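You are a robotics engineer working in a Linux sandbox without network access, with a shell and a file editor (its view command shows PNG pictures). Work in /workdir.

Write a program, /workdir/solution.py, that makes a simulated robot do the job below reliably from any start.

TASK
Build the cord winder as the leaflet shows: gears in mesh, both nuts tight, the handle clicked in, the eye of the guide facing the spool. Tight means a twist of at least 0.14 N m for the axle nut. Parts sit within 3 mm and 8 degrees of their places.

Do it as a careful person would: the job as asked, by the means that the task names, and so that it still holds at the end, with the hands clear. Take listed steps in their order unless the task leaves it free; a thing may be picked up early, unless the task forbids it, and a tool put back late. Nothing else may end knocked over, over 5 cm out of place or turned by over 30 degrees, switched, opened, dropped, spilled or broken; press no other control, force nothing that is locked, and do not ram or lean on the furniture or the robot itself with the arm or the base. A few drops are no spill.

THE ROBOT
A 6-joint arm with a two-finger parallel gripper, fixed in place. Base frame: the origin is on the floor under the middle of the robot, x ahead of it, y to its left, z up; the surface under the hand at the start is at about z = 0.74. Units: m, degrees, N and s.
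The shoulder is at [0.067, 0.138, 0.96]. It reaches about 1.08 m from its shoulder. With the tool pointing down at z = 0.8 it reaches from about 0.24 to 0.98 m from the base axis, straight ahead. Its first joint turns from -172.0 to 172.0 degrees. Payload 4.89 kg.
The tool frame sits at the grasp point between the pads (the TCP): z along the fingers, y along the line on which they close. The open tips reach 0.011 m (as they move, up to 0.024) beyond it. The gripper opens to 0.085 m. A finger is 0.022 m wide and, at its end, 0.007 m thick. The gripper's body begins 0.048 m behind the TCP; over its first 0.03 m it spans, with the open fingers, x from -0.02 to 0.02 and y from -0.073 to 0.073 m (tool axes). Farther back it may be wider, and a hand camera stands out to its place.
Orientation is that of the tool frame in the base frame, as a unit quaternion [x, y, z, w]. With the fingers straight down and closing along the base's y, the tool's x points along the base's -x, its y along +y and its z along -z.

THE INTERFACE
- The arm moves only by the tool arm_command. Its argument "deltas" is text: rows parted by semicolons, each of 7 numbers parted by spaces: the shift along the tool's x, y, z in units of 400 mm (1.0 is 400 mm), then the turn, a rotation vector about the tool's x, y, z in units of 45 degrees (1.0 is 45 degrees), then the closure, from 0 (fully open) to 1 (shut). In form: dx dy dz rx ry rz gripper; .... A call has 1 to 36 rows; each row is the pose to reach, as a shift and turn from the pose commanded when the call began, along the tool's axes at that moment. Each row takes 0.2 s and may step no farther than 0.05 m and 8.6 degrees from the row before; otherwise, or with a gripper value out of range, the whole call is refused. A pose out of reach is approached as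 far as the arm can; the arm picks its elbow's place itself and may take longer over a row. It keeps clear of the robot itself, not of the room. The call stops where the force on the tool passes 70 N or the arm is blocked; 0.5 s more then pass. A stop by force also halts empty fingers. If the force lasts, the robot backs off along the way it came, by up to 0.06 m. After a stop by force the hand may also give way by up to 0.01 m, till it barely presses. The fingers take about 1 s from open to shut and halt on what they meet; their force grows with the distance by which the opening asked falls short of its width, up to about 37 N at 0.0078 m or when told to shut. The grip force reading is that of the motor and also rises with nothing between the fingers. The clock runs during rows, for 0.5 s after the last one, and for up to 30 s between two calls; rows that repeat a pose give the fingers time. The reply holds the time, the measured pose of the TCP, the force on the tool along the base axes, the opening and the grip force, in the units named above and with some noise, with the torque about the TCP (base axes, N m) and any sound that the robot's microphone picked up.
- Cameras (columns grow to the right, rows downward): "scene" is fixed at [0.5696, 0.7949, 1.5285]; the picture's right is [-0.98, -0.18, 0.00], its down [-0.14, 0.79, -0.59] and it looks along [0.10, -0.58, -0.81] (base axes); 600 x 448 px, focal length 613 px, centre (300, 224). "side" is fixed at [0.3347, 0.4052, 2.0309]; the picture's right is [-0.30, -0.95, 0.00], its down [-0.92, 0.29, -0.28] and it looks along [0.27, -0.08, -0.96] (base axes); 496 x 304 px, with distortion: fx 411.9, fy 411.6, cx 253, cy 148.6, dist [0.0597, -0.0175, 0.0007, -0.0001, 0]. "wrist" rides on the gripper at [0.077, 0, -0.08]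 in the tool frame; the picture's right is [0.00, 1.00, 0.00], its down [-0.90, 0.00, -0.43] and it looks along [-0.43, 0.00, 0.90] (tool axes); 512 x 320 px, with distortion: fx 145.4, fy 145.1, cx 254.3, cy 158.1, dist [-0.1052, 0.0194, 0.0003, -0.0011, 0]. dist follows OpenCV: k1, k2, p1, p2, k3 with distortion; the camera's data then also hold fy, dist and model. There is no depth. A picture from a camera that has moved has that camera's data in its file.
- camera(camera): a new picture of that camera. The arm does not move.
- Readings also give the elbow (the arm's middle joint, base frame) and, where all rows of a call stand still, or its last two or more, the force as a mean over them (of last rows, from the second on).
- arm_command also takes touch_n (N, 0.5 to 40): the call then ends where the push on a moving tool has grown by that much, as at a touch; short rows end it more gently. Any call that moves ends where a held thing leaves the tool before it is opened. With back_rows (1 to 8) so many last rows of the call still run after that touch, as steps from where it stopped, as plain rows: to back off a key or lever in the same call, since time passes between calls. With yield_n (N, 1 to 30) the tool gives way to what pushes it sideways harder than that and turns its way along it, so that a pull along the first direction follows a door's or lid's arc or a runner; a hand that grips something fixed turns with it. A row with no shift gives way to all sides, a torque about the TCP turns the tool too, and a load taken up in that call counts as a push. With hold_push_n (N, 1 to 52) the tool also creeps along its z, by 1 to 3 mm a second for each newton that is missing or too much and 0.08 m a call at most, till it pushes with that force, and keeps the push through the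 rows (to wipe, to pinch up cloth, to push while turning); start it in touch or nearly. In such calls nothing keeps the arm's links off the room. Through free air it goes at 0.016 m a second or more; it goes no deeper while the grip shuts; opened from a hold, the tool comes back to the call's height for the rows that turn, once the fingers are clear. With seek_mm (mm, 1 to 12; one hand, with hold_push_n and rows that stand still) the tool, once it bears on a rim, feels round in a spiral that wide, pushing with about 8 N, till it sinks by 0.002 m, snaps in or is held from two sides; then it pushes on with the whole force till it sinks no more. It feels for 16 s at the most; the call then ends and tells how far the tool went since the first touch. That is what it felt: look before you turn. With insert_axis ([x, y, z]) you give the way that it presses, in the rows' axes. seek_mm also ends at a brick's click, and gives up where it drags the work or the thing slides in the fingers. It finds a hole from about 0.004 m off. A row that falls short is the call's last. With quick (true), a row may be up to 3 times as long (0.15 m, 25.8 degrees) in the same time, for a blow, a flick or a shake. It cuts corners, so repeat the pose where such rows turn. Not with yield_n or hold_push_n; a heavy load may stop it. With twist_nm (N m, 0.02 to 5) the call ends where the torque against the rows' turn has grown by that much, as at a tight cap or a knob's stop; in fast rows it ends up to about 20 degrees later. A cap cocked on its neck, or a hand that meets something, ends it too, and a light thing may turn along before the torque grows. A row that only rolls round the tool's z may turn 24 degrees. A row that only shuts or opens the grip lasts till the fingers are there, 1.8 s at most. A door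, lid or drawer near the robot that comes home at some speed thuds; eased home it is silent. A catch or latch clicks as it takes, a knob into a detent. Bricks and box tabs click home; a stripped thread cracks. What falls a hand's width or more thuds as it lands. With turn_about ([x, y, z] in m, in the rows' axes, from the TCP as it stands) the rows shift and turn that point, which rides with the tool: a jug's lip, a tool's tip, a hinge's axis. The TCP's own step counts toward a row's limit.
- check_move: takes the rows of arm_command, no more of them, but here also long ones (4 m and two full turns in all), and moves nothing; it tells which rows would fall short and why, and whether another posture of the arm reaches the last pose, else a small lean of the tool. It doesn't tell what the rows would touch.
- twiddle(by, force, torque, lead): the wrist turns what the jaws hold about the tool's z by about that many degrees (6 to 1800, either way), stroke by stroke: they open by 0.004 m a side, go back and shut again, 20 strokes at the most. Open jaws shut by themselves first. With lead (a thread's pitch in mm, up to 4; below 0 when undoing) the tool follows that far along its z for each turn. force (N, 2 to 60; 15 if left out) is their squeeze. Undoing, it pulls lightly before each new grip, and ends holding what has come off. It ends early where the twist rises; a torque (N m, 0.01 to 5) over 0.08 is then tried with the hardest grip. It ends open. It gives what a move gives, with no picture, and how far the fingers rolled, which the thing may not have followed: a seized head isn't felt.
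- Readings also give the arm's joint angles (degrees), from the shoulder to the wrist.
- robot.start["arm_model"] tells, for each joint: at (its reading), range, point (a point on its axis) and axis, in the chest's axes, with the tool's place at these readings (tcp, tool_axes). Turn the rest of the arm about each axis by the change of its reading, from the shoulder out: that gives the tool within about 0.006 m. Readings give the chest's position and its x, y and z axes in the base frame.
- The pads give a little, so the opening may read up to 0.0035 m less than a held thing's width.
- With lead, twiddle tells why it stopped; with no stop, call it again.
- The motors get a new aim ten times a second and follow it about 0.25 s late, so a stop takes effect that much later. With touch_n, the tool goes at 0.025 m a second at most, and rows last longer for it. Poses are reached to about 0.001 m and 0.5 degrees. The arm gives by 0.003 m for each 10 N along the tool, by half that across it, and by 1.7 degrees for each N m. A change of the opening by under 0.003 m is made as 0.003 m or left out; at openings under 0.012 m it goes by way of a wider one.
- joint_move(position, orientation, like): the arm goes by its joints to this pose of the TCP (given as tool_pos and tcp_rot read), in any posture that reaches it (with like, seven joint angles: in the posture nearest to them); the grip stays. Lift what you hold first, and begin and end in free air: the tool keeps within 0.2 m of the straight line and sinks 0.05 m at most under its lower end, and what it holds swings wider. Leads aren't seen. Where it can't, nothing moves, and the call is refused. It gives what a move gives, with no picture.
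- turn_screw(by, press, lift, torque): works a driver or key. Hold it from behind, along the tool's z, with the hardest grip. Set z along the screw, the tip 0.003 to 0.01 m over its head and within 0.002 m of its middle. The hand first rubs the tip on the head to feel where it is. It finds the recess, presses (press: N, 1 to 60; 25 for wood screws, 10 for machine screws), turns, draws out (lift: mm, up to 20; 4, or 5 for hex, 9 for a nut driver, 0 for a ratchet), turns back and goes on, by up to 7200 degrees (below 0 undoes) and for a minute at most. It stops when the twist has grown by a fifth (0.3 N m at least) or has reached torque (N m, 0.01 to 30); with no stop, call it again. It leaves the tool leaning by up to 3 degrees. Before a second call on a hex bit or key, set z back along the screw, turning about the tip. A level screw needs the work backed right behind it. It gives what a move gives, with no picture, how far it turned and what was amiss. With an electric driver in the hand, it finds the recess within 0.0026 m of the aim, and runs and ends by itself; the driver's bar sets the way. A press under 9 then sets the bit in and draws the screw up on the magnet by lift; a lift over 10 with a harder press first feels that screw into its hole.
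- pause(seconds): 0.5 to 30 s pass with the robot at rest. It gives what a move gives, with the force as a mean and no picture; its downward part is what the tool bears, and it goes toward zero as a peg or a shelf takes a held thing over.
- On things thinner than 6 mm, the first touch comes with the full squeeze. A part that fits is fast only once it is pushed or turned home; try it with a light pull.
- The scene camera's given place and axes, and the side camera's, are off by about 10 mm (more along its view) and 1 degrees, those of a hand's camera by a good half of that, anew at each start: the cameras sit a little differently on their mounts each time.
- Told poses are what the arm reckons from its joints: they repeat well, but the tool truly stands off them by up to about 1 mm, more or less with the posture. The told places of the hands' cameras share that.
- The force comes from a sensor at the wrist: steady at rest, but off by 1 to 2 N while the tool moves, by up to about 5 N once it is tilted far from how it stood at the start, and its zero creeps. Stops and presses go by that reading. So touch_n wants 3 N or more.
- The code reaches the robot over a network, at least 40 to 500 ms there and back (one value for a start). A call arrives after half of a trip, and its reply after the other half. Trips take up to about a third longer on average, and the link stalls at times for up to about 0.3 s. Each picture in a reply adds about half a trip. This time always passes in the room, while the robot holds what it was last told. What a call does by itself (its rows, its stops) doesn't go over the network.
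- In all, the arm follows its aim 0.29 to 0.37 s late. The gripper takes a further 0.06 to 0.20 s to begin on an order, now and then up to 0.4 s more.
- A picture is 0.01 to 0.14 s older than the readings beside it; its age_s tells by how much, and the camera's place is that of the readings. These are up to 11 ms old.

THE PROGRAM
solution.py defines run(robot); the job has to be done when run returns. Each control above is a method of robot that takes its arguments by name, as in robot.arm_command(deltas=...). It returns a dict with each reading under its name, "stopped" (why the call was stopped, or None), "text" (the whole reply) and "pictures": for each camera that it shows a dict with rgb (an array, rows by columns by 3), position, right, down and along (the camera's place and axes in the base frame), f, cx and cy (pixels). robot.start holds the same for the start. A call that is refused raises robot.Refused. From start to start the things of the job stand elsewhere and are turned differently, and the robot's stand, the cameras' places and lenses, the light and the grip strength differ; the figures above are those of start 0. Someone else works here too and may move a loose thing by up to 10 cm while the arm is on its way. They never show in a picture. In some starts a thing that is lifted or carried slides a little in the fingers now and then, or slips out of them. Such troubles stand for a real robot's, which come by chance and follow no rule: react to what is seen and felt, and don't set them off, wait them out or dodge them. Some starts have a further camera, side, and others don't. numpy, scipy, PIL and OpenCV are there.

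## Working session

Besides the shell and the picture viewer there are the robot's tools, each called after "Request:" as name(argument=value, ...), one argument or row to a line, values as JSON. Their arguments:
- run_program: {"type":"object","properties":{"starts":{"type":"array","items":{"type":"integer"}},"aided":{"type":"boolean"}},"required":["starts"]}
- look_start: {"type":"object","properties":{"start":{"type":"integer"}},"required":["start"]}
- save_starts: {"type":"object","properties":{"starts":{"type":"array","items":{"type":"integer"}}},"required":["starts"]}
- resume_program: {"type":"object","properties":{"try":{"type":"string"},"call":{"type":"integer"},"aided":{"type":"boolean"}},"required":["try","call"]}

Start 0 reads:
time: 0.0
tool_pos: [0.5499, 0.1088, 1.052]
tcp_rot: [0.0, 1.0, 0.0, 0.0]
force: [0.0, 0.0, 0.0]
torque: [0.0, 0.0, 0.0]
gripper_width: 0.0853
finger_force: 0.1
joint angles: [-3.0, 0.3, 0.0, 103.1, 103.5, 90.0, -2.9]
elbow: [0.063, 0.007, 1.385]
chest position: [0.0, 0.0, 0.9598]
chest axes: [[1.0, 0.0, 0.0], [0.0, 1.0, 0.0], [0.0, 0.0, 1.0]]
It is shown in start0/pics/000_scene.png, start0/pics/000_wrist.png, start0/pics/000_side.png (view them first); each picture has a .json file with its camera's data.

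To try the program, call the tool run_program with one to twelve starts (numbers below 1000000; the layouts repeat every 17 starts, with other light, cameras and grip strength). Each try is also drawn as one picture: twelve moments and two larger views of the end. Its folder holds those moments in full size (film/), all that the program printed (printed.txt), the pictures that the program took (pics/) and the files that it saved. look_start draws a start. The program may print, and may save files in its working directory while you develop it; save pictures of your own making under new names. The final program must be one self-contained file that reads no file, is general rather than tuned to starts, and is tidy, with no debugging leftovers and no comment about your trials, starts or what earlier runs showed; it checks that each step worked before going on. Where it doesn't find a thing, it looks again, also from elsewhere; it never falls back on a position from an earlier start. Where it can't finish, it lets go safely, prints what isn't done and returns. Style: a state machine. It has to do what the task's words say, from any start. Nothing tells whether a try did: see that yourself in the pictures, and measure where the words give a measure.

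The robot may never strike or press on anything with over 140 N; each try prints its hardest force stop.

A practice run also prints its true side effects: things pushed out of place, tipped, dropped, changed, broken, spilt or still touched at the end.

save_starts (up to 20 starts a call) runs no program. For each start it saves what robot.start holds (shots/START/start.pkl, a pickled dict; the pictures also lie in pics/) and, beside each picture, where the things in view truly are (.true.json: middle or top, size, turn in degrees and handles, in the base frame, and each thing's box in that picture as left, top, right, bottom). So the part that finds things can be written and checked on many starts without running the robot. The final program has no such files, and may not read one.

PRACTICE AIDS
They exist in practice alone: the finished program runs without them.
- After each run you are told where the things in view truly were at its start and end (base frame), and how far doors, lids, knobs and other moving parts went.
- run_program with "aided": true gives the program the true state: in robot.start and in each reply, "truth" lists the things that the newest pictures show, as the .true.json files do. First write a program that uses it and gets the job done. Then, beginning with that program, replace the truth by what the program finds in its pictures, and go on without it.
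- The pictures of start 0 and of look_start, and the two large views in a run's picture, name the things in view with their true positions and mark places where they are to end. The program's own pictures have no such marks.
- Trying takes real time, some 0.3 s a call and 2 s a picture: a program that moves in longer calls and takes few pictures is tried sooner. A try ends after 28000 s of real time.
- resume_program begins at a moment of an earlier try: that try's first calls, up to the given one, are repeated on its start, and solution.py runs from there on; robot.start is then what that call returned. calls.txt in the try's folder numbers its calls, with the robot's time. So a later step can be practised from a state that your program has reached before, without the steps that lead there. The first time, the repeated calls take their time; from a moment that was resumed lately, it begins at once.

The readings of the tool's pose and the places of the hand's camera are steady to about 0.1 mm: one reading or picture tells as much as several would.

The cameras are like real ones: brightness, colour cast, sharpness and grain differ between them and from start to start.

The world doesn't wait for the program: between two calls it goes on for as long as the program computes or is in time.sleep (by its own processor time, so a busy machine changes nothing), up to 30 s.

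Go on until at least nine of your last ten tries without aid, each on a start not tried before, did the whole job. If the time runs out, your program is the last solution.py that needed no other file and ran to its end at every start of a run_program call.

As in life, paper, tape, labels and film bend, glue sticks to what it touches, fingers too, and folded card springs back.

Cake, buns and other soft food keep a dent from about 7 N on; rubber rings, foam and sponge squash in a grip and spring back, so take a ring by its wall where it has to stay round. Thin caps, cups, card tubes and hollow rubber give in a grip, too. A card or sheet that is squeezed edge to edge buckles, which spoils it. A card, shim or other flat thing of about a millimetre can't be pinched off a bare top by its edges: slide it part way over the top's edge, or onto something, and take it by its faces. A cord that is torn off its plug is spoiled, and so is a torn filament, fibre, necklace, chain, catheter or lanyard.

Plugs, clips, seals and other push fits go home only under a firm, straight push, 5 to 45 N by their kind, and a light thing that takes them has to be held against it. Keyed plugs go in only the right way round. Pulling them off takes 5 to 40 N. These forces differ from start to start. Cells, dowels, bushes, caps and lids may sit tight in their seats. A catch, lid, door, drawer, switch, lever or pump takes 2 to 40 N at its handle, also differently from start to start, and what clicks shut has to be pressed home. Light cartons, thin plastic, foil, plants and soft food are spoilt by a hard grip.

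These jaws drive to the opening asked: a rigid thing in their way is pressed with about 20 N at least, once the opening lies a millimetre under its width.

```bash
cd /workdir && ls -laR . | head -50 && cat start0/pics/*.json; nproc; free -g; python3 -c "import cv2, numpy, scipy; print(cv2.__version__, numpy.__version__, scipy.__version__)"
```

```text
.:
total 16
drwxr-xr-x  4 agent agent 4096 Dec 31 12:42 .
drwxr-xr-x 22 root  root  4096 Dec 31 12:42 ..
drwxr-xr-x  2 agent agent 4096 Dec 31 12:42 pics
drwxr-xr-x  3 agent agent 4096 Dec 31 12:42 start0

./pics:
total 8
drwxr-xr-x 2 agent agent 4096 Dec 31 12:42 .
drwxr-xr-x 4 agent agent 4096 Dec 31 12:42 ..

./start0:
total 12
drwxr-xr-x 3 agent agent 4096 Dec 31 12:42 .
drwxr-xr-x 4 agent agent 4096 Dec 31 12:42 ..
drwxr-xr-x 2 agent agent 4096 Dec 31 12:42 pics

./start0/pics:
total 828
drwxr-xr-x 2 agent agent   4096 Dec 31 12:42 .
drwxr-xr-x 3 agent agent   4096 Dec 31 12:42 ..
-rw-r--r-- 1 agent agent    195 Jan  1  1970 000_scene.json
-rw-r--r-- 1 agent agent 406425 Jan  1  1970 000_scene.png
-rw-r--r-- 1 agent agent    278 Jan  1  1970 000_side.json
-rw-r--r-- 1 agent agent 201584 Jan  1  1970 000_side.png
-rw-r--r-- 1 agent agent    273 Jan  1  1970 000_wrist.json
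-rw-r--r-- 1 agent agent 209715 Jan  1  1970 000_wrist.png
{"position": [0.5696, 0.7949, 1.5285], "right": [-0.9845, -0.1756, 0.0], "down": [-0.1418, 0.7949, -0.59], "along": [0.1036, -0.5808, -0.8074], "f": 613.0, "cx": 300.0, "cy": 224.0, "age_s": 0.1}{"position": [0.3347, 0.4052, 2.0309], "right": [-0.2994, -0.9541, 0.0], "down": [-0.9164, 0.2876, -0.2785], "along": [0.2657, -0.0834, -0.9604], "f": 411.9, "cx": 253.0, "cy": 148.6, "fy": 411.6, "dist": [0.0597, -0.0175, 0.0007, -0.0001, 0], "model": "radial", "age_s": 0.047}{"position": [0.4727, 0.1092, 1.1323], "right": [0.0015, 1.0, -0.001], "down": [0.902, -0.0009, 0.4316], "along": [0.4316, -0.0016, -0.902], "f": 145.4, "cx": 254.3, "cy": 158.1, "fy": 145.1, "dist": [-0.1052, 0.0194, 0.0003, -0.0011, 0], "model": "radial", "age_s": 0.019}2
               total        used        free      shared  buff/cache   available
Mem:               3           0           3           0           0           3
Swap:              0           0           0
4.12.0 2.3.5 1.16.1
```

View /workdir/start0/pics/000_scene.png

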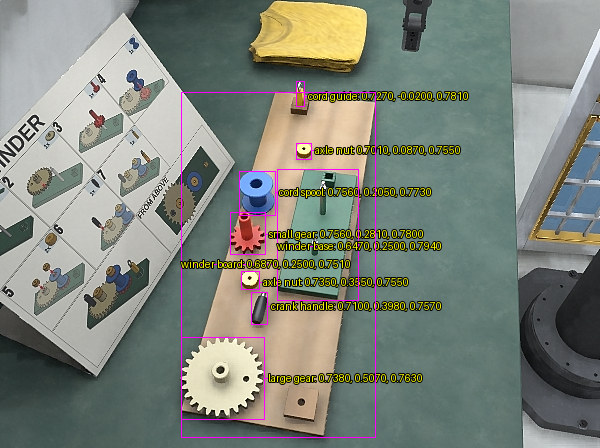

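View /workdir/start0/pics/000_wrist.png

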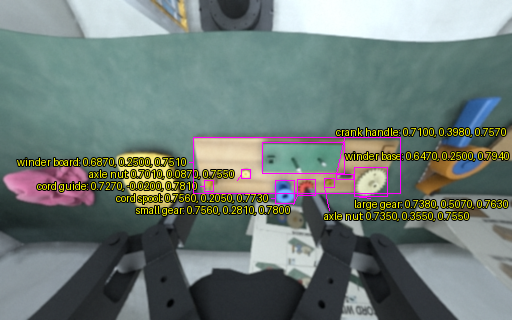

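View /workdir/start0/pics/000_side.png

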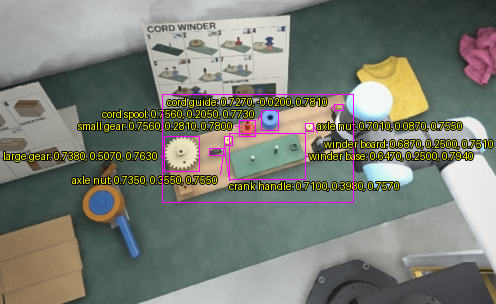

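Request:
save_starts(
  starts=[0,1,2,3,4,5,6,7,8,9,10,11,12,13,14,15,16],
)

```text
shots/0: start.pkl, pics/000_scene.true.json, pics/000_wrist.true.json, pics/000_side.true.json
shots/1: start.pkl, pics/000_scene.true.json, pics/000_wrist.true.json, pics/000_side.true.json
shots/2: start.pkl, pics/000_scene.true.json, pics/000_wrist.true.json, pics/000_side.true.json
shots/3: start.pkl, pics/000_scene.true.json, pics/000_wrist.true.json, pics/000_side.true.json
shots/4: start.pkl, pics/000_scene.true.json, pics/000_wrist.true.json, pics/000_side.true.json
shots/5: start.pkl, pics/000_scene.true.json, pics/000_wrist.true.json, pics/000_side.true.json
shots/6: start.pkl, pics/000_scene.true.json, pics/000_wrist.true.json, pics/000_side.true.json
shots/7: start.pkl, pics/000_scene.true.json, pics/000_wrist.true.json, pics/000_side.true.json
shots/8: start.pkl, pics/000_scene.true.json, pics/000_wrist.true.json, pics/000_side.true.json
shots/9: start.pkl, pics/000_scene.true.json, pics/000_wrist.true.json, pics/000_side.true.json
shots/10: start.pkl, pics/000_scene.true.json, pics/000_wrist.true.json, pics/000_side.true.json
shots/11: start.pkl, pics/000_scene.true.json, pics/000_wrist.true.json, pics/000_side.true.json
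shots/12: start.pkl, pics/000_scene.true.json, pics/000_wrist.true.json, pics/000_side.true.json
shots/13: start.pkl, pics/000_scene.true.json, pics/000_wrist.true.json, pics/000_side.true.json
shots/14: start.pkl, pics/000_scene.true.json, pics/000_wrist.true.json, pics/000_side.true.json
shots/15: start.pkl, pics/000_scene.true.json, pics/000_wrist.true.json, pics/000_side.true.json
shots/16: start.pkl, pics/000_scene.true.json, pics/000_wrist.true.json, pics/000_side.true.json
```

```bash
cd /workdir && ls -R shots | head -40; cat shots/0/pics/*scene*.true.json
```

```text
shots:
0
1
10
11
12
13
14
15
16
2
3
4
5
6
7
8
9

shots/0:
pics
start.pkl

shots/0/pics:
000_scene.json
000_scene.png
000_scene.true.json
000_side.json
000_side.png
000_side.true.json
000_wrist.json
000_wrist.png
000_wrist.true.json

shots/1:
pics
start.pkl

shots/1/pics:
000_scene.json
{"time_s": 0.0, "things": [{"name": "large gear", "centre": [0.738, 0.507, 0.763], "size": [0.11, 0.11, 0.028], "yaw": 1.0, "tilt": 0, "foot_top_z": [0.749, 0.777], "box": [181, 337, 264, 419]}, {"name": "small gear", "centre": [0.756, 0.281, 0.78], "size": [0.053, 0.053, 0.062], "yaw": 14.0, "tilt": 0, "foot_top_z": [0.749, 0.811], "box": [230, 212, 265, 254]}, {"name": "cord spool", "centre": [0.756, 0.205, 0.773], "size": [0.054, 0.054, 0.048], "yaw": 84.0, "tilt": 0, "foot_top_z": [0.749, 0.797], "box": [239, 171, 275, 215]}, {"name": "cord guide", "centre": [0.727, -0.02, 0.781], "size": [0.012, 0.021, 0.064], "yaw": 0.0, "tilt": 0, "foot_top_z": [0.749, 0.813], "box": [296, 81, 304, 106]}, {"name": "axle nut", "centre": [0.735, 0.355, 0.755], "size": [0.026, 0.026, 0.012], "yaw": 134.0, "tilt": 0, "foot_top_z": [0.749, 0.761], "box": [241, 271, 259, 289]}, {"name": "axle nut", "centre": [0.701, 0.087, 0.755],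 "size": [0.026, 0.026, 0.012], "yaw": 119.0, "tilt": 0, "foot_top_z": [0.749, 0.761], "box": [296, 143, 311, 159]}, {"name": "crank handle", "centre": [0.71, 0.398, 0.757], "size": [0.017, 0.017, 0.049], "yaw": -142.0, "tilt": 90, "foot_top_z": [0.749, 0.766], "box": [251, 292, 267, 324]}, {"name": "winder base", "centre": [0.647, 0.25, 0.794], "size": [0.23, 0.09, 0.091], "yaw": -90.0, "tilt": 0, "foot_top_z": [0.749, 0.84], "box": [277, 169, 358, 300]}, {"name": "winder board", "centre": [0.687, 0.25, 0.751], "size": [0.62, 0.19, 0.023], "yaw": -90.0, "tilt": 0, "foot_top_z": [0.74, 0.763], "box": [181, 92, 375, 437]}]}
```

```bash
cd /workdir && python3 -c "
import json,pickle
for s in range(17):
    print('---',s)
    seen={}
    for c in ['scene','wrist','side']:
        try: d=json.load(open(f'shots/{s}/pics/000_{c}.true.json'))
        except Exception as e: print('no',c); continue
        for t in d['things']:
            seen.setdefault((t['name'],tuple(t['centre'])),(t,[]))[1].append(c[:2])
    for k,(t,c) in seen.items():
        print(t['name'],t['centre'],t['size'],t['yaw'],t['tilt'],t['foot_top_z'],c, {k:v for k,v in t.items() if k not in ('name','centre','size','yaw','tilt','foot_top_z','box')})
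    d=pickle.load(open(f'shots/{s}/start.pkl','rb'))
    print(d['tool_pos'],d['tcp_rot'],{k:(v['rgb'].shape,v['f'],v['position']) for k,v in d['pictures'].items()})
"

```

```text
--- 0
large gear [0.738, 0.507, 0.763] [0.11, 0.11, 0.028] 1.0 0 [0.749, 0.777] ['sc', 'wr', 'si'] {}
small gear [0.756, 0.281, 0.78] [0.053, 0.053, 0.062] 14.0 0 [0.749, 0.811] ['sc', 'wr', 'si'] {}
cord spool [0.756, 0.205, 0.773] [0.054, 0.054, 0.048] 84.0 0 [0.749, 0.797] ['sc', 'wr', 'si'] {}
cord guide [0.727, -0.02, 0.781] [0.012, 0.021, 0.064] 0.0 0 [0.749, 0.813] ['sc', 'wr', 'si'] {}
axle nut [0.735, 0.355, 0.755] [0.026, 0.026, 0.012] 134.0 0 [0.749, 0.761] ['sc', 'wr', 'si'] {}
axle nut [0.701, 0.087, 0.755] [0.026, 0.026, 0.012] 119.0 0 [0.749, 0.761] ['sc', 'wr', 'si'] {}
crank handle [0.71, 0.398, 0.757] [0.017, 0.017, 0.049] -142.0 90 [0.749, 0.766] ['sc', 'wr', 'si'] {}
winder base [0.647, 0.25, 0.794] [0.23, 0.09, 0.091] -90.0 0 [0.749, 0.84] ['sc', 'wr', 'si'] {}
winder board [0.687, 0.25, 0.751] [0.62, 0.19, 0.023] -90.0 0 [0.74, 0.763] ['sc', 'wr', 'si'] {}
[0.5499, 0.1088, 1.052] [0.0, 1.0, 0.0, 0.0] {'scene': ((448, 600, 3), 613.0, array([0.5696, 0.7949, 1.5285])), 'wrist': ((320, 512, 3), 145.4, array([0.4727, 0.1092, 1.1323])), 'side': ((304, 496, 3), 411.9, array([0.3347, 0.4052, 2.0309]))}
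--- 1
large gear [0.783, 0.507, 0.763] [0.11, 0.11, 0.028] -75.0 0 [0.749, 0.777] ['sc', 'wr', 'si'] {}
small gear [0.813, 0.252, 0.78] [0.053, 0.053, 0.062] -106.0 0 [0.749, 0.811] ['sc', 'wr', 'si'] {}
cord spool [0.737, 0.11, 0.773] [0.054, 0.054, 0.048] 60.0 0 [0.749, 0.797] ['sc', 'wr', 'si'] {}
cord guide [0.777, 0.03, 0.781] [0.012, 0.021, 0.064] 0.0 0 [0.749, 0.813] ['sc', 'wr', 'si'] {}
axle nut [0.635, 0.523, 0.752] [0.026, 0.026, 0.012] -163.0 32 [0.738, 0.765] ['sc', 'wr', 'si'] {}
axle nut [0.65, -0.02, 0.751] [0.026, 0.026, 0.012] -86.0 25 [0.74, 0.762] ['sc', 'wr', 'si'] {}
crank handle [0.596, 0.592, 0.749] [0.017, 0.017, 0.049] -12.0 90 [0.737, 0.76] ['sc', 'wr', 'si'] {}
[0.2894, 0.3496, 1.099] [-0.001, 1.0, 0.001, -0.001] {'scene': ((448, 600, 3), 520.0, array([0.4588, 0.9064, 1.5012])), 'wrist': ((320, 512, 3), 145.4, array([0.2129, 0.3491, 1.1795])), 'side': ((304, 496, 3), 411.9, array([0.3302, 0.2901, 2.1005]))}
--- 2
large gear [0.782, 0.466, 0.763] [0.11, 0.11, 0.028] 84.0 0 [0.749, 0.777] ['sc', 'wr', 'si'] {}
small gear [0.647, 0.043, 0.78] [0.053, 0.053, 0.062] -4.0 0 [0.749, 0.811] ['sc', 'wr', 'si'] {}
cord spool [0.811, 0.094, 0.773] [0.054, 0.054, 0.048] 101.0 0 [0.749, 0.797] ['sc', 'wr', 'si'] {}
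cord guide [0.777, -0.07, 0.781] [0.012, 0.021, 0.064] 0.0 0 [0.749, 0.813] ['sc', 'wr', 'si'] {}
axle nut [0.667, 0.375, 0.755] [0.026, 0.026, 0.012] -90.0 0 [0.749, 0.761] ['sc', 'wr', 'si'] {}
axle nut [0.829, -0.063, 0.755] [0.026, 0.026, 0.012] 149.0 0 [0.749, 0.761] ['sc', 'wr', 'si'] {}
crank handle [0.65, 0.427, 0.757] [0.017, 0.017, 0.049] 171.0 90 [0.749, 0.766] ['sc', 'wr', 'si'] {}
winder base [0.697, 0.2, 0.794] [0.23, 0.09, 0.091] -90.0 0 [0.749, 0.84] ['sc', 'wr', 'si'] {}
[0.3638, 0.2632, 1.0188] [0.0, 1.0, 0.0, -0.001] {'scene': ((448, 600, 3), 570.2, array([ 0.475 , -0.3683,  1.4978])), 'wrist': ((320, 512, 3), 145.4, array([0.2863, 0.2632, 1.0992])), 'side': ((304, 496, 3), 411.9, array([0.3593, 0.199 , 1.7184]))}
--- 3
large gear [0.778, 0.555, 0.763] [0.11, 0.11, 0.028] 10.0 0 [0.749, 0.777] ['sc', 'wr', 'si'] {}
small gear [0.654, 0.13, 0.78] [0.053, 0.053, 0.062] -153.0 0 [0.749, 0.811] ['sc', 'wr', 'si'] {}
cord spool [0.794, 0.257, 0.773] [0.054, 0.054, 0.048] -164.0 0 [0.749, 0.797] ['sc', 'wr', 'si'] {}
cord guide [0.777, 0.03, 0.781] [0.012, 0.021, 0.064] 0.0 0 [0.749, 0.813] ['sc', 'wr', 'si'] {}
axle nut [0.82, 0.366, 0.755] [0.026, 0.026, 0.012] 59.0 0 [0.749, 0.761] ['sc', 'wr', 'si'] {}
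axle nut [0.704, 0.013, 0.755] [0.026, 0.026, 0.012] -56.0 0 [0.749, 0.761] ['sc', 'wr', 'si'] {}
crank handle [0.611, 0.583, 0.749] [0.017, 0.017, 0.049] 165.0 90 [0.739, 0.758] ['sc', 'wr', 'si'] {}
folded yellow t-shirt [0.793, -0.167, 0.771] [0.189, 0.229, 0.021] -89.0 0 [0.761, 0.782] ['sc', 'wr', 'si'] {}
folded yellow t-shirt [0.804, -0.174, 0.75] [0.189, 0.229, 0.021] -91.0 0 [0.738, 0.762] ['sc', 'wr', 'si'] {}
[0.5649, -0.0419, 1.0353] [0.0, 1.0, 0.0, 0.0] {'scene': ((448, 600, 3), 568.4, array([0.343 , 0.9302, 1.3859])), 'wrist': ((320, 512, 3), 145.4, array([ 0.4879, -0.0417,  1.1156])), 'side': ((304, 496, 3), 411.9, array([0.2255, 0.505 , 2.0255]))}
--- 4
large gear [0.717, 0.405, 0.763] [0.11, 0.11, 0.028] -60.0 0 [0.749, 0.777] ['sc', 'wr', 'si'] {}
small gear [0.604, -0.001, 0.78] [0.053, 0.053, 0.062] -47.0 0 [0.749, 0.811] ['sc', 'wr', 'si'] {}
cord spool [0.756, 0.009, 0.773] [0.054, 0.054, 0.048] -109.0 0 [0.749, 0.797] ['sc', 'wr', 'si'] {}
cord guide [0.727, -0.07, 0.781] [0.012, 0.021, 0.064] 0.0 0 [0.749, 0.813] ['sc', 'wr', 'si'] {}
axle nut [0.762, 0.127, 0.755] [0.026, 0.026, 0.012] -112.0 0 [0.749, 0.761] ['sc', 'wr', 'si'] {}
axle nut [0.728, -0.115, 0.753] [0.026, 0.026, 0.012] 81.0 37 [0.739, 0.766] ['sc', 'wr', 'si'] {}
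crank handle [0.825, 0.306, 0.748] [0.017, 0.017, 0.049] -165.0 90 [0.737, 0.76] ['sc', 'wr', 'si'] {}
winder base [0.647, 0.2, 0.794] [0.23, 0.09, 0.091] -90.0 0 [0.749, 0.84] ['sc', 'wr', 'si'] {}
winder board [0.687, 0.2, 0.751] [0.62, 0.19, 0.023] -90.0 0 [0.74, 0.763] ['sc', 'wr', 'si'] {}
[0.5148, 0.2369, 1.0121] [0.0, 1.0, 0.0, -0.001] {'scene': ((448, 600, 3), 615.4, array([ 0.1092, -0.682 ,  1.5335])), 'wrist': ((320, 512, 3), 145.4, array([0.4379, 0.2373, 1.0925])), 'side': ((304, 496, 3), 411.9, array([0.4479, 0.3169, 1.7147]))}
--- 5
large gear [0.817, 0.355, 0.763] [0.11, 0.11, 0.028] -60.0 0 [0.749, 0.777] ['sc', 'wr', 'si'] {}
small gear [0.844, 0.003, 0.78] [0.053, 0.053, 0.062] -90.0 0 [0.749, 0.811] ['sc', 'wr', 'si'] {}
cord spool [0.852, 0.096, 0.773] [0.054, 0.054, 0.048] -53.0 0 [0.749, 0.797] ['sc', 'wr', 'si'] {}
cord guide [0.827, -0.12, 0.781] [0.012, 0.021, 0.064] 0.0 0 [0.749, 0.813] ['sc', 'wr', 'si'] {}
axle nut [0.867, 0.181, 0.755] [0.026, 0.026, 0.012] -79.0 0 [0.749, 0.761] ['sc', 'wr', 'si'] {}
axle nut [0.725, -0.149, 0.755] [0.026, 0.026, 0.012] 46.0 0 [0.749, 0.761] ['sc', 'wr', 'si'] {}
crank handle [0.685, 0.526, 0.749] [0.017, 0.017, 0.049] 98.0 90 [0.737, 0.76] ['sc', 'wr', 'si'] {}
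winder base [0.747, 0.15, 0.794] [0.23, 0.09, 0.091] -90.0 0 [0.749, 0.84] ['sc', 'wr', 'si'] {}
winder board [0.787, 0.15, 0.751] [0.62, 0.19, 0.023] -90.0 0 [0.74, 0.763] ['sc', 'wr', 'si'] {}
[0.5565, 0.1195, 1.0256] [-0.001, 1.0, 0.002, 0.0] {'scene': ((448, 600, 3), 498.6, array([0.6409, 0.9006, 1.372 ])), 'wrist': ((320, 512, 3), 145.4, array([0.4797, 0.1187, 1.1058])), 'side': ((304, 496, 3), 343.7, array([0.4809, 0.2647, 1.7366]))}
--- 6
large gear [0.733, 0.607, 0.763] [0.11, 0.11, 0.028] -149.0 0 [0.749, 0.777] ['sc', 'wr', 'si'] {}
small gear [0.657, 0.113, 0.78] [0.053, 0.053, 0.062] -143.0 0 [0.749, 0.811] ['sc', 'wr', 'si'] {}
cord spool [0.747, 0.164, 0.773] [0.054, 0.054, 0.048] -160.0 0 [0.749, 0.797] ['sc', 'wr', 'si'] {}
cord guide [0.727, 0.03, 0.781] [0.012, 0.021, 0.064] 0.0 0 [0.749, 0.813] ['sc', 'wr', 'si'] {}
axle nut [0.772, 0.293, 0.755] [0.026, 0.026, 0.012] -16.0 0 [0.749, 0.761] ['sc', 'wr', 'si'] {}
axle nut [0.77, 0.078, 0.755] [0.026, 0.026, 0.012] 131.0 0 [0.749, 0.761] ['sc', 'wr', 'si'] {}
crank handle [0.719, 0.324, 0.757] [0.017, 0.017, 0.049] -178.0 90 [0.749, 0.766] ['sc', 'wr', 'si'] {}
[0.36, 0.5343, 1.0545] [0.0, 1.0, 0.0, 0.0] {'scene': ((448, 600, 3), 615.4, array([ 0.2183, -0.2225,  1.4286])), 'wrist': ((320, 512, 3), 145.4, array([0.2828, 0.5349, 1.1349])), 'side': ((304, 496, 3), 411.9, array([0.3801, 0.4533, 1.7477]))}
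--- 7
large gear [0.801, 0.499, 0.763] [0.11, 0.11, 0.028] -165.0 0 [0.749, 0.777] ['sc', 'wr', 'si'] {}
small gear [0.874, 0.208, 0.78] [0.053, 0.053, 0.062] 94.0 0 [0.749, 0.811] ['sc', 'wr', 'si'] {}
cord spool [0.71, 0.007, 0.773] [0.054, 0.054, 0.048] -44.0 0 [0.749, 0.797] ['sc', 'wr', 'si'] {}
cord guide [0.827, 0.03, 0.781] [0.012, 0.021, 0.064] 0.0 0 [0.749, 0.813] ['sc', 'wr', 'si'] {}
axle nut [0.879, 0.286, 0.755] [0.026, 0.026, 0.012] -40.0 0 [0.749, 0.761] ['sc', 'wr', 'si'] {}
axle nut [0.693, 0.131, 0.755] [0.026, 0.026, 0.012] -171.0 0 [0.749, 0.761] ['sc', 'wr', 'si'] {}
crank handle [0.816, 0.299, 0.757] [0.017, 0.017, 0.049] 127.0 90 [0.749, 0.766] ['sc', 'wr', 'si'] {}
winder base [0.747, 0.3, 0.794] [0.23, 0.09, 0.091] -90.0 0 [0.749, 0.84] ['sc', 'wr', 'si'] {}
winder board [0.787, 0.3, 0.751] [0.62, 0.19, 0.023] -90.0 0 [0.74, 0.763] ['sc', 'wr', 'si'] {}
[0.526, 0.1547, 1.0117] [0.0, 1.0, 0.0, 0.0] {'scene': ((448, 600, 3), 582.1, array([0.4652, 0.9296, 1.3542])), 'wrist': ((320, 512, 3), 145.4, array([0.4489, 0.1549, 1.092 ])), 'side': ((304, 496, 3), 411.9, array([0.4023, 0.3603, 1.6888]))}
--- 8
large gear [0.77, 0.548, 0.763] [0.11, 0.11, 0.028] -82.0 0 [0.749, 0.777] ['sc', 'wr', 'si'] {}
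small gear [0.792, 0.208, 0.78] [0.053, 0.053, 0.062] -79.0 0 [0.749, 0.811] ['sc', 'wr', 'si'] {}
cord spool [0.76, 0.094, 0.773] [0.054, 0.054, 0.048] 144.0 0 [0.749, 0.797] ['sc', 'wr', 'si'] {}
cord guide [0.777, 0.03, 0.781] [0.012, 0.021, 0.064] 0.0 0 [0.749, 0.813] ['sc', 'wr', 'si'] {}
axle nut [0.667, 0.475, 0.755] [0.026, 0.026, 0.012] -90.0 0 [0.749, 0.761] ['sc', 'wr', 'si'] {}
axle nut [0.778, 0.304, 0.755] [0.026, 0.026, 0.012] -139.0 0 [0.749, 0.761] ['sc', 'wr', 'si'] {}
crank handle [0.683, 0.534, 0.757] [0.017, 0.017, 0.049] -57.0 90 [0.749, 0.766] ['sc', 'wr', 'si'] {}
folded yellow t-shirt [0.793, -0.167, 0.771] [0.189, 0.229, 0.021] -89.0 0 [0.761, 0.782] ['sc', 'wr', 'si'] {}
folded yellow t-shirt [0.804, -0.174, 0.75] [0.189, 0.229, 0.021] -91.0 0 [0.738, 0.762] ['sc', 'wr', 'si'] {}
[0.5148, -0.1586, 1.0011] [0.0, 1.0, 0.0, 0.0] {'scene': ((448, 600, 3), 615.4, array([ 0.4953, -0.3923,  1.5341])), 'wrist': ((320, 512, 3), 145.4, array([ 0.4384, -0.1581,  1.0817])), 'side': ((304, 496, 3), 411.9, array([0.3724, 0.2339, 1.7608]))}
--- 9
large gear [0.756, 0.532, 0.763] [0.11, 0.11, 0.028] -69.0 0 [0.749, 0.777] ['sc', 'wr', 'si'] {}
small gear [0.639, -0.075, 0.777] [0.053, 0.053, 0.062] -98.0 16 [0.74, 0.814] ['sc', 'wr', 'si'] {}
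cord spool [0.826, 0.191, 0.773] [0.054, 0.054, 0.048] 171.0 0 [0.749, 0.797] ['sc', 'wr', 'si'] {}
cord guide [0.777, -0.02, 0.781] [0.012, 0.021, 0.064] 0.0 0 [0.749, 0.813] ['sc', 'wr', 'si'] {}
axle nut [0.742, 0.408, 0.755] [0.026, 0.026, 0.012] -116.0 0 [0.749, 0.761] ['sc', 'wr', 'si'] {}
axle nut [0.83, 0.043, 0.755] [0.026, 0.026, 0.012] 67.0 0 [0.749, 0.761] ['sc', 'wr', 'si'] {}
crank handle [0.616, 0.476, 0.748] [0.017, 0.017, 0.049] -169.0 90 [0.738, 0.758] ['sc', 'wr', 'si'] {}
[0.2127, 0.5054, 1.08] [0.0, 1.0, 0.0, 0.0] {'scene': ((448, 600, 3), 615.4, array([ 0.3331, -0.5827,  1.837 ])), 'wrist': ((320, 512, 3), 145.4, array([0.1357, 0.5059, 1.1601])), 'side': ((304, 496, 3), 385.5, array([0.4772, 0.1613, 1.8219]))}
--- 10
large gear [0.813, 0.545, 0.763] [0.11, 0.11, 0.028] 11.0 0 [0.749, 0.777] ['sc', 'wr', 'si'] {}
small gear [0.701, 0.07, 0.78] [0.053, 0.053, 0.062] 139.0 0 [0.749, 0.811] ['sc', 'wr', 'si'] {}
cord spool [0.751, -0.051, 0.773] [0.054, 0.054, 0.048] -124.0 0 [0.749, 0.797] ['sc', 'wr', 'si'] {}
cord guide [0.827, -0.02, 0.781] [0.012, 0.021, 0.064] 0.0 0 [0.749, 0.813] ['sc', 'wr', 'si'] {}
axle nut [0.893, 0.314, 0.751] [0.026, 0.026, 0.012] -4.0 24 [0.74, 0.762] ['sc', 'wr', 'si'] {}
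axle nut [0.829, 0.169, 0.755] [0.026, 0.026, 0.012] -9.0 0 [0.749, 0.761] ['sc', 'wr', 'si'] {}
crank handle [0.868, 0.268, 0.757] [0.017, 0.017, 0.049] 155.0 90 [0.749, 0.766] ['sc', 'wr', 'si'] {}
folded yellow t-shirt [0.843, -0.217, 0.771] [0.189, 0.229, 0.021] -89.0 0 [0.761, 0.782] ['sc', 'wr', 'si'] {}
folded yellow t-shirt [0.854, -0.224, 0.75] [0.189, 0.229, 0.021] -91.0 0 [0.738, 0.762] ['sc', 'wr', 'si'] {}
[0.5451, -0.0585, 1.0284] [-0.001, 1.0, 0.001, 0.0] {'scene': ((448, 600, 3), 615.4, array([0.2427, 1.0941, 1.6452])), 'wrist': ((320, 512, 3), 145.4, array([ 0.4684, -0.0591,  1.1087])), 'side': ((304, 496, 3), 332.7, array([0.5416, 0.3813, 1.75  ]))}
--- 11
large gear [0.757, 0.555, 0.763] [0.11, 0.11, 0.028] -46.0 0 [0.749, 0.777] ['sc', 'wr', 'si'] {}
small gear [0.632, 0.07, 0.78] [0.053, 0.053, 0.062] -90.0 0 [0.749, 0.811] ['sc', 'wr', 'si'] {}
cord spool [0.777, 0.202, 0.773] [0.054, 0.054, 0.048] 111.0 0 [0.749, 0.797] ['sc', 'wr', 'si'] {}
cord guide [0.727, -0.02, 0.781] [0.012, 0.021, 0.064] 0.0 0 [0.749, 0.813] ['sc', 'wr', 'si'] {}
axle nut [0.777, 0.313, 0.755] [0.026, 0.026, 0.012] 43.0 0 [0.749, 0.761] ['sc', 'wr', 'si'] {}
axle nut [0.655, 0.001, 0.755] [0.026, 0.026, 0.012] 61.0 0 [0.749, 0.761] ['sc', 'wr', 'si'] {}
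crank handle [0.661, 0.45, 0.757] [0.017, 0.017, 0.049] -179.0 90 [0.749, 0.766] ['sc', 'wr', 'si'] {}
[0.2258, 0.5286, 1.0599] [-0.002, 1.0, 0.0, 0.0] {'scene': ((448, 600, 3), 615.4, array([0.2377, 0.8449, 1.5826])), 'wrist': ((320, 512, 3), 145.4, array([0.1482, 0.5282, 1.1401])), 'side': ((304, 496, 3), 411.9, array([0.3496, 0.3002, 1.8126]))}
--- 12
large gear [0.776, 0.487, 0.763] [0.11, 0.11, 0.028] -126.0 0 [0.749, 0.777] ['sc', 'wr', 'si'] {}
small gear [0.81, 0.157, 0.78] [0.053, 0.053, 0.062] 135.0 0 [0.749, 0.811] ['sc', 'wr', 'si'] {}
cord spool [0.829, -0.065, 0.773] [0.054, 0.054, 0.048] -8.0 0 [0.749, 0.797] ['sc', 'wr', 'si'] {}
cord guide [0.777, -0.07, 0.781] [0.012, 0.021, 0.064] 0.0 0 [0.749, 0.813] ['sc', 'wr', 'si'] {}
axle nut [0.636, 0.436, 0.752] [0.026, 0.026, 0.012] -170.0 34 [0.739, 0.765] ['sc', 'wr', 'si'] {}
axle nut [0.72, -0.042, 0.755] [0.026, 0.026, 0.012] 61.0 0 [0.749, 0.761] ['sc', 'wr', 'si'] {}
crank handle [0.825, 0.27, 0.757] [0.017, 0.017, 0.049] -146.0 90 [0.747, 0.767] ['sc', 'wr', 'si'] {}
[0.251, 0.425, 1.01] [-0.001, 1.0, 0.0, 0.001] {'scene': ((448, 600, 3), 615.4, array([0.3959, 0.9566, 1.4251])), 'wrist': ((320, 512, 3), 145.4, array([0.1741, 0.425 , 1.0903])), 'side': ((304, 496, 3), 307.8, array([0.4539, 0.3728, 1.8051]))}
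--- 13
large gear [0.784, 0.512, 0.763] [0.11, 0.11, 0.028] 102.0 0 [0.749, 0.777] ['sc', 'wr', 'si'] {}
small gear [0.658, 0.083, 0.78] [0.053, 0.053, 0.062] 95.0 0 [0.749, 0.811] ['sc', 'wr', 'si'] {}
cord spool [0.683, -0.011, 0.773] [0.054, 0.054, 0.048] -161.0 0 [0.749, 0.797] ['sc', 'wr', 'si'] {}
cord guide [0.777, -0.02, 0.781] [0.012, 0.021, 0.064] 0.0 0 [0.749, 0.813] ['sc', 'wr', 'si'] {}
axle nut [0.77, 0.419, 0.755] [0.026, 0.026, 0.012] 8.0 0 [0.749, 0.761] ['sc', 'wr', 'si'] {}
axle nut [0.789, 0.15, 0.755] [0.026, 0.026, 0.012] -180.0 0 [0.749, 0.761] ['sc', 'wr', 'si'] {}
crank handle [0.689, 0.448, 0.757] [0.017, 0.017, 0.049] 153.0 90 [0.749, 0.766] ['sc', 'wr', 'si'] {}
folded yellow t-shirt [0.793, -0.217, 0.771] [0.189, 0.229, 0.021] -89.0 0 [0.761, 0.782] ['sc', 'wr', 'si'] {}
folded yellow t-shirt [0.804, -0.224, 0.75] [0.189, 0.229, 0.021] -91.0 0 [0.738, 0.762] ['sc', 'wr', 'si'] {}
[0.5129, -0.1969, 1.067] [0.0, 1.0, 0.0, -0.001] {'scene': ((448, 600, 3), 571.8, array([0.259 , 0.6453, 1.5837])), 'wrist': ((320, 512, 3), 145.4, array([ 0.4362, -0.1965,  1.1475])), 'side': ((304, 496, 3), 327.8, array([0.4283, 0.0095, 1.7731]))}
--- 14
large gear [0.843, 0.395, 0.763] [0.11, 0.11, 0.028] 99.0 0 [0.749, 0.777] ['sc', 'wr', 'si'] {}
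small gear [0.68, 0.006, 0.778] [0.053, 0.053, 0.062] -111.0 19 [0.737, 0.818] ['sc', 'wr', 'si'] {}
cord spool [0.792, 0.025, 0.773] [0.054, 0.054, 0.048] -23.0 0 [0.749, 0.797] ['sc', 'wr', 'si'] {}
cord guide [0.827, -0.07, 0.781] [0.012, 0.021, 0.064] 0.0 0 [0.749, 0.813] ['sc', 'wr', 'si'] {}
axle nut [0.857, 0.288, 0.755] [0.026, 0.026, 0.012] 74.0 0 [0.749, 0.761] ['sc', 'wr', 'si'] {}
axle nut [0.759, -0.114, 0.753] [0.026, 0.026, 0.012] -60.0 43 [0.737, 0.769] ['sc', 'wr', 'si'] {}
crank handle [0.727, 0.475, 0.774] [0.017, 0.017, 0.049] -90.0 0 [0.749, 0.798] ['sc', 'wr', 'si'] {}
folded yellow t-shirt [0.843, -0.267, 0.771] [0.189, 0.229, 0.021] -89.0 0 [0.761, 0.782] ['sc', 'wr', 'si'] {}
folded yellow t-shirt [0.854, -0.274, 0.75] [0.189, 0.229, 0.021] -91.0 0 [0.738, 0.762] ['sc', 'wr', 'si'] {}
[0.5339, -0.2219, 1.0379] [-0.001, 1.0, -0.001, 0.001] {'scene': ((448, 600, 3), 593.1, array([0.2962, 0.6723, 1.4299])), 'wrist': ((320, 512, 3), 145.4, array([ 0.4571, -0.2222,  1.118 ])), 'side': ((304, 496, 3), 401.8, array([0.4924, 0.0934, 1.7484]))}
--- 15
large gear [0.691, 0.471, 0.763] [0.11, 0.11, 0.028] 70.0 0 [0.749, 0.777] ['sc', 'wr', 'si'] {}
small gear [0.73, 0.302, 0.78] [0.053, 0.053, 0.062] -11.0 0 [0.749, 0.811] ['sc', 'wr', 'si'] {}
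cord spool [0.69, 0.122, 0.773] [0.054, 0.054, 0.048] -83.0 0 [0.749, 0.797] ['sc', 'wr', 'si'] {}
cord guide [0.677, -0.02, 0.781] [0.012, 0.021, 0.064] 0.0 0 [0.749, 0.813] ['sc', 'wr', 'si'] {}
axle nut [0.679, 0.214, 0.755] [0.026, 0.026, 0.012] 129.0 0 [0.749, 0.761] ['sc', 'wr', 'si'] {}
axle nut [0.606, -0.064, 0.753] [0.026, 0.026, 0.012] 68.0 44 [0.738, 0.769] ['sc', 'wr', 'si'] {}
crank handle [0.574, 0.467, 0.757] [0.017, 0.017, 0.049] -143.0 90 [0.747, 0.767] ['sc', 'wr', 'si'] {}
winder base [0.597, 0.25, 0.794] [0.23, 0.09, 0.091] -90.0 0 [0.749, 0.84] ['sc', 'wr', 'si'] {}
winder board [0.637, 0.25, 0.751] [0.62, 0.19, 0.023] -90.0 0 [0.74, 0.763] ['sc', 'wr', 'si'] {}
[0.4746, 0.2419, 1.0303] [0.0, 1.0, 0.0, 0.0] {'scene': ((448, 600, 3), 615.4, array([0.2168, 0.7844, 1.4492])), 'wrist': ((320, 512, 3), 145.4, array([0.3976, 0.2421, 1.1104])), 'side': ((304, 496, 3), 338.4, array([0.6392, 0.3271, 1.7567]))}
--- 16
large gear [0.734, 0.411, 0.763] [0.11, 0.11, 0.028] -2.0 0 [0.749, 0.777] ['sc', 'wr', 'si'] {}
small gear [0.772, 0.06, 0.78] [0.053, 0.053, 0.062] -46.0 0 [0.749, 0.811] ['sc', 'wr', 'si'] {}
cord spool [0.745, 0.253, 0.773] [0.054, 0.054, 0.048] -150.0 0 [0.749, 0.797] ['sc', 'wr', 'si'] {}
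cord guide [0.727, -0.07, 0.781] [0.012, 0.021, 0.064] 0.0 0 [0.749, 0.813] ['sc', 'wr', 'si'] {}
axle nut [0.736, 0.517, 0.752] [0.026, 0.026, 0.012] -78.0 32 [0.739, 0.765] ['sc', 'wr', 'si'] {}
axle nut [0.655, 0.005, 0.755] [0.026, 0.026, 0.012] 80.0 0 [0.749, 0.761] ['sc', 'wr', 'si'] {}
crank handle [0.592, 0.552, 0.748] [0.017, 0.017, 0.049] -93.0 90 [0.737, 0.76] ['sc', 'wr', 'si'] {}
[0.2993, 0.4631, 1.0369] [0.0, 1.0, 0.0, 0.001] {'scene': ((448, 600, 3), 521.5, array([0.3761, 0.8255, 1.4515])), 'wrist': ((320, 512, 3), 145.4, array([0.2224, 0.4627, 1.1174])), 'side': ((304, 496, 3), 411.9, array([0.3352, 0.2388, 1.7002]))}
```

```bash
cd /workdir && python3 -c "
import json,pickle
d=pickle.load(open('shots/0/start.pkl','rb'))
for k,v in d.items():
    if k!='pictures': print(k,repr(v))
for k,v in d['pictures'].items(): print(k,{a:b for a,b in v.items() if a!='rgb'})
import cv2,numpy as np
ims=[cv2.imread(f'shots/{s}/pics/000_scene.png') for s in range(17)]
ims=[cv2.resize(i,(600,448)) for i in ims]
ims.append(ims[0]*0)
cv2.imwrite('/tmp/a.png',np.vstack([np.hstack(ims[i:i+3]) for i in (0,3,6)]))
cv2.imwrite('/tmp/b.png',np.vstack([np.hstack(ims[i:i+3]) for i in (9,12,15)]))
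"

```

```text
stopped None
text 'time: 0.0\ntool_pos: [0.5499, 0.1088, 1.052]\ntcp_rot: [0.0, 1.0, 0.0, 0.0]\nforce: [0.0, 0.0, 0.0]\ntorque: [0.0, 0.0, 0.0]\ngripper_width: 0.0853\nfinger_force: 0.1\njoint angles: [-3.0, 0.3, 0.0, 103.1, 103.5, 90.0, -2.9]\nelbow: [0.063, 0.007, 1.385]\nchest position: [0.0, 0.0, 0.9598]\nchest axes: [[1.0, 0.0, 0.0], [0.0, 1.0, 0.0], [0.0, 0.0, 1.0]]'
time 0.0
tool_pos [0.5499, 0.1088, 1.052]
tcp_rot [0.0, 1.0, 0.0, 0.0]
force [0.0, 0.0, 0.0]
torque [0.0, 0.0, 0.0]
gripper_width 0.0853
finger_force 0.1
joint angles [-3.0, 0.3, 0.0, 103.1, 103.5, 90.0, -2.9]
elbow [0.063, 0.007, 1.385]
chest position [0.0, 0.0, 0.9598]
chest axes [[1.0, 0.0, 0.0], [0.0, 1.0, 0.0], [0.0, 0.0, 1.0]]
arm_model {'at': [-2.96, 0.31, 0.0, 103.11, 103.46, 90.02, -2.91], 'range': [[-170.0, 170.0], [-95.0, 112.0], [0.0, 0.0], [2.0, 164.0], [-66.0, 273.0], [-170.0, 170.0], [-175.0, 175.0]], 'point': [[0.06, 0.0, 0.0], [0.0671, 0.1378, 0.0], [0.0671, 0.1378, 0.0], [0.0626, 0.0069, 0.425], [0.4434, -0.0128, 0.3341], [0.45, 0.114, 0.3341], [0.5499, 0.1088, 0.2341]], 'axis': [[0.0, 0.0, 1.0], [0.0517, 0.9987, 0.0], [0.0, 0.0, 0.0], [0.0517, 0.9987, 0.0], [-0.0517, -0.9987, 0.0], [-0.9987, 0.0517, -0.0008], [0.0008, -0.0003, -1.0]], 'slides': [False, False, False, False, False, False, False], 'tcp': [0.5501, 0.1088, 0.0921], 'tool_axes': [[-1.0, 0.0009, -0.0008], [0.0009, 1.0, -0.0003], [0.0008, -0.0003, -1.0]]}
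scene {'position': array([0.5696, 0.7949, 1.5285]), 'right': array([-0.9845, -0.1756,  0.    ]), 'down': array([-0.1418,  0.7949, -0.59  ]), 'along': array([ 0.1036, -0.5808, -0.8074]), 'f': 613.0, 'cx': 300.0, 'cy': 224.0, 'age_s': 0.1}
wrist {'position': array([0.4727, 0.1092, 1.1323]), 'right': array([ 0.0015,  1.    , -0.001 ]), 'down': array([ 9.020e-01, -9.000e-04,  4.316e-01]), 'along': array([ 0.4316, -0.0016, -0.902 ]), 'f': 145.4, 'cx': 254.3, 'cy': 158.1, 'fy': 145.1, 'dist': array([-0.1052,  0.0194,  0.0003, -0.0011,  0.    ]), 'model': 'radial', 'age_s': 0.019}
side {'position': array([0.3347, 0.4052, 2.0309]), 'right': array([-0.2994, -0.9541,  0.    ]), 'down': array([-0.9164,  0.2876, -0.2785]), 'along': array([ 0.2657, -0.0834, -0.9604]), 'f': 411.9, 'cx': 253.0, 'cy': 148.6, 'fy': 411.6, 'dist': array([ 0.0597, -0.0175,  0.0007, -0.0001,  0.    ]), 'model': 'radial', 'age_s': 0.047}
```

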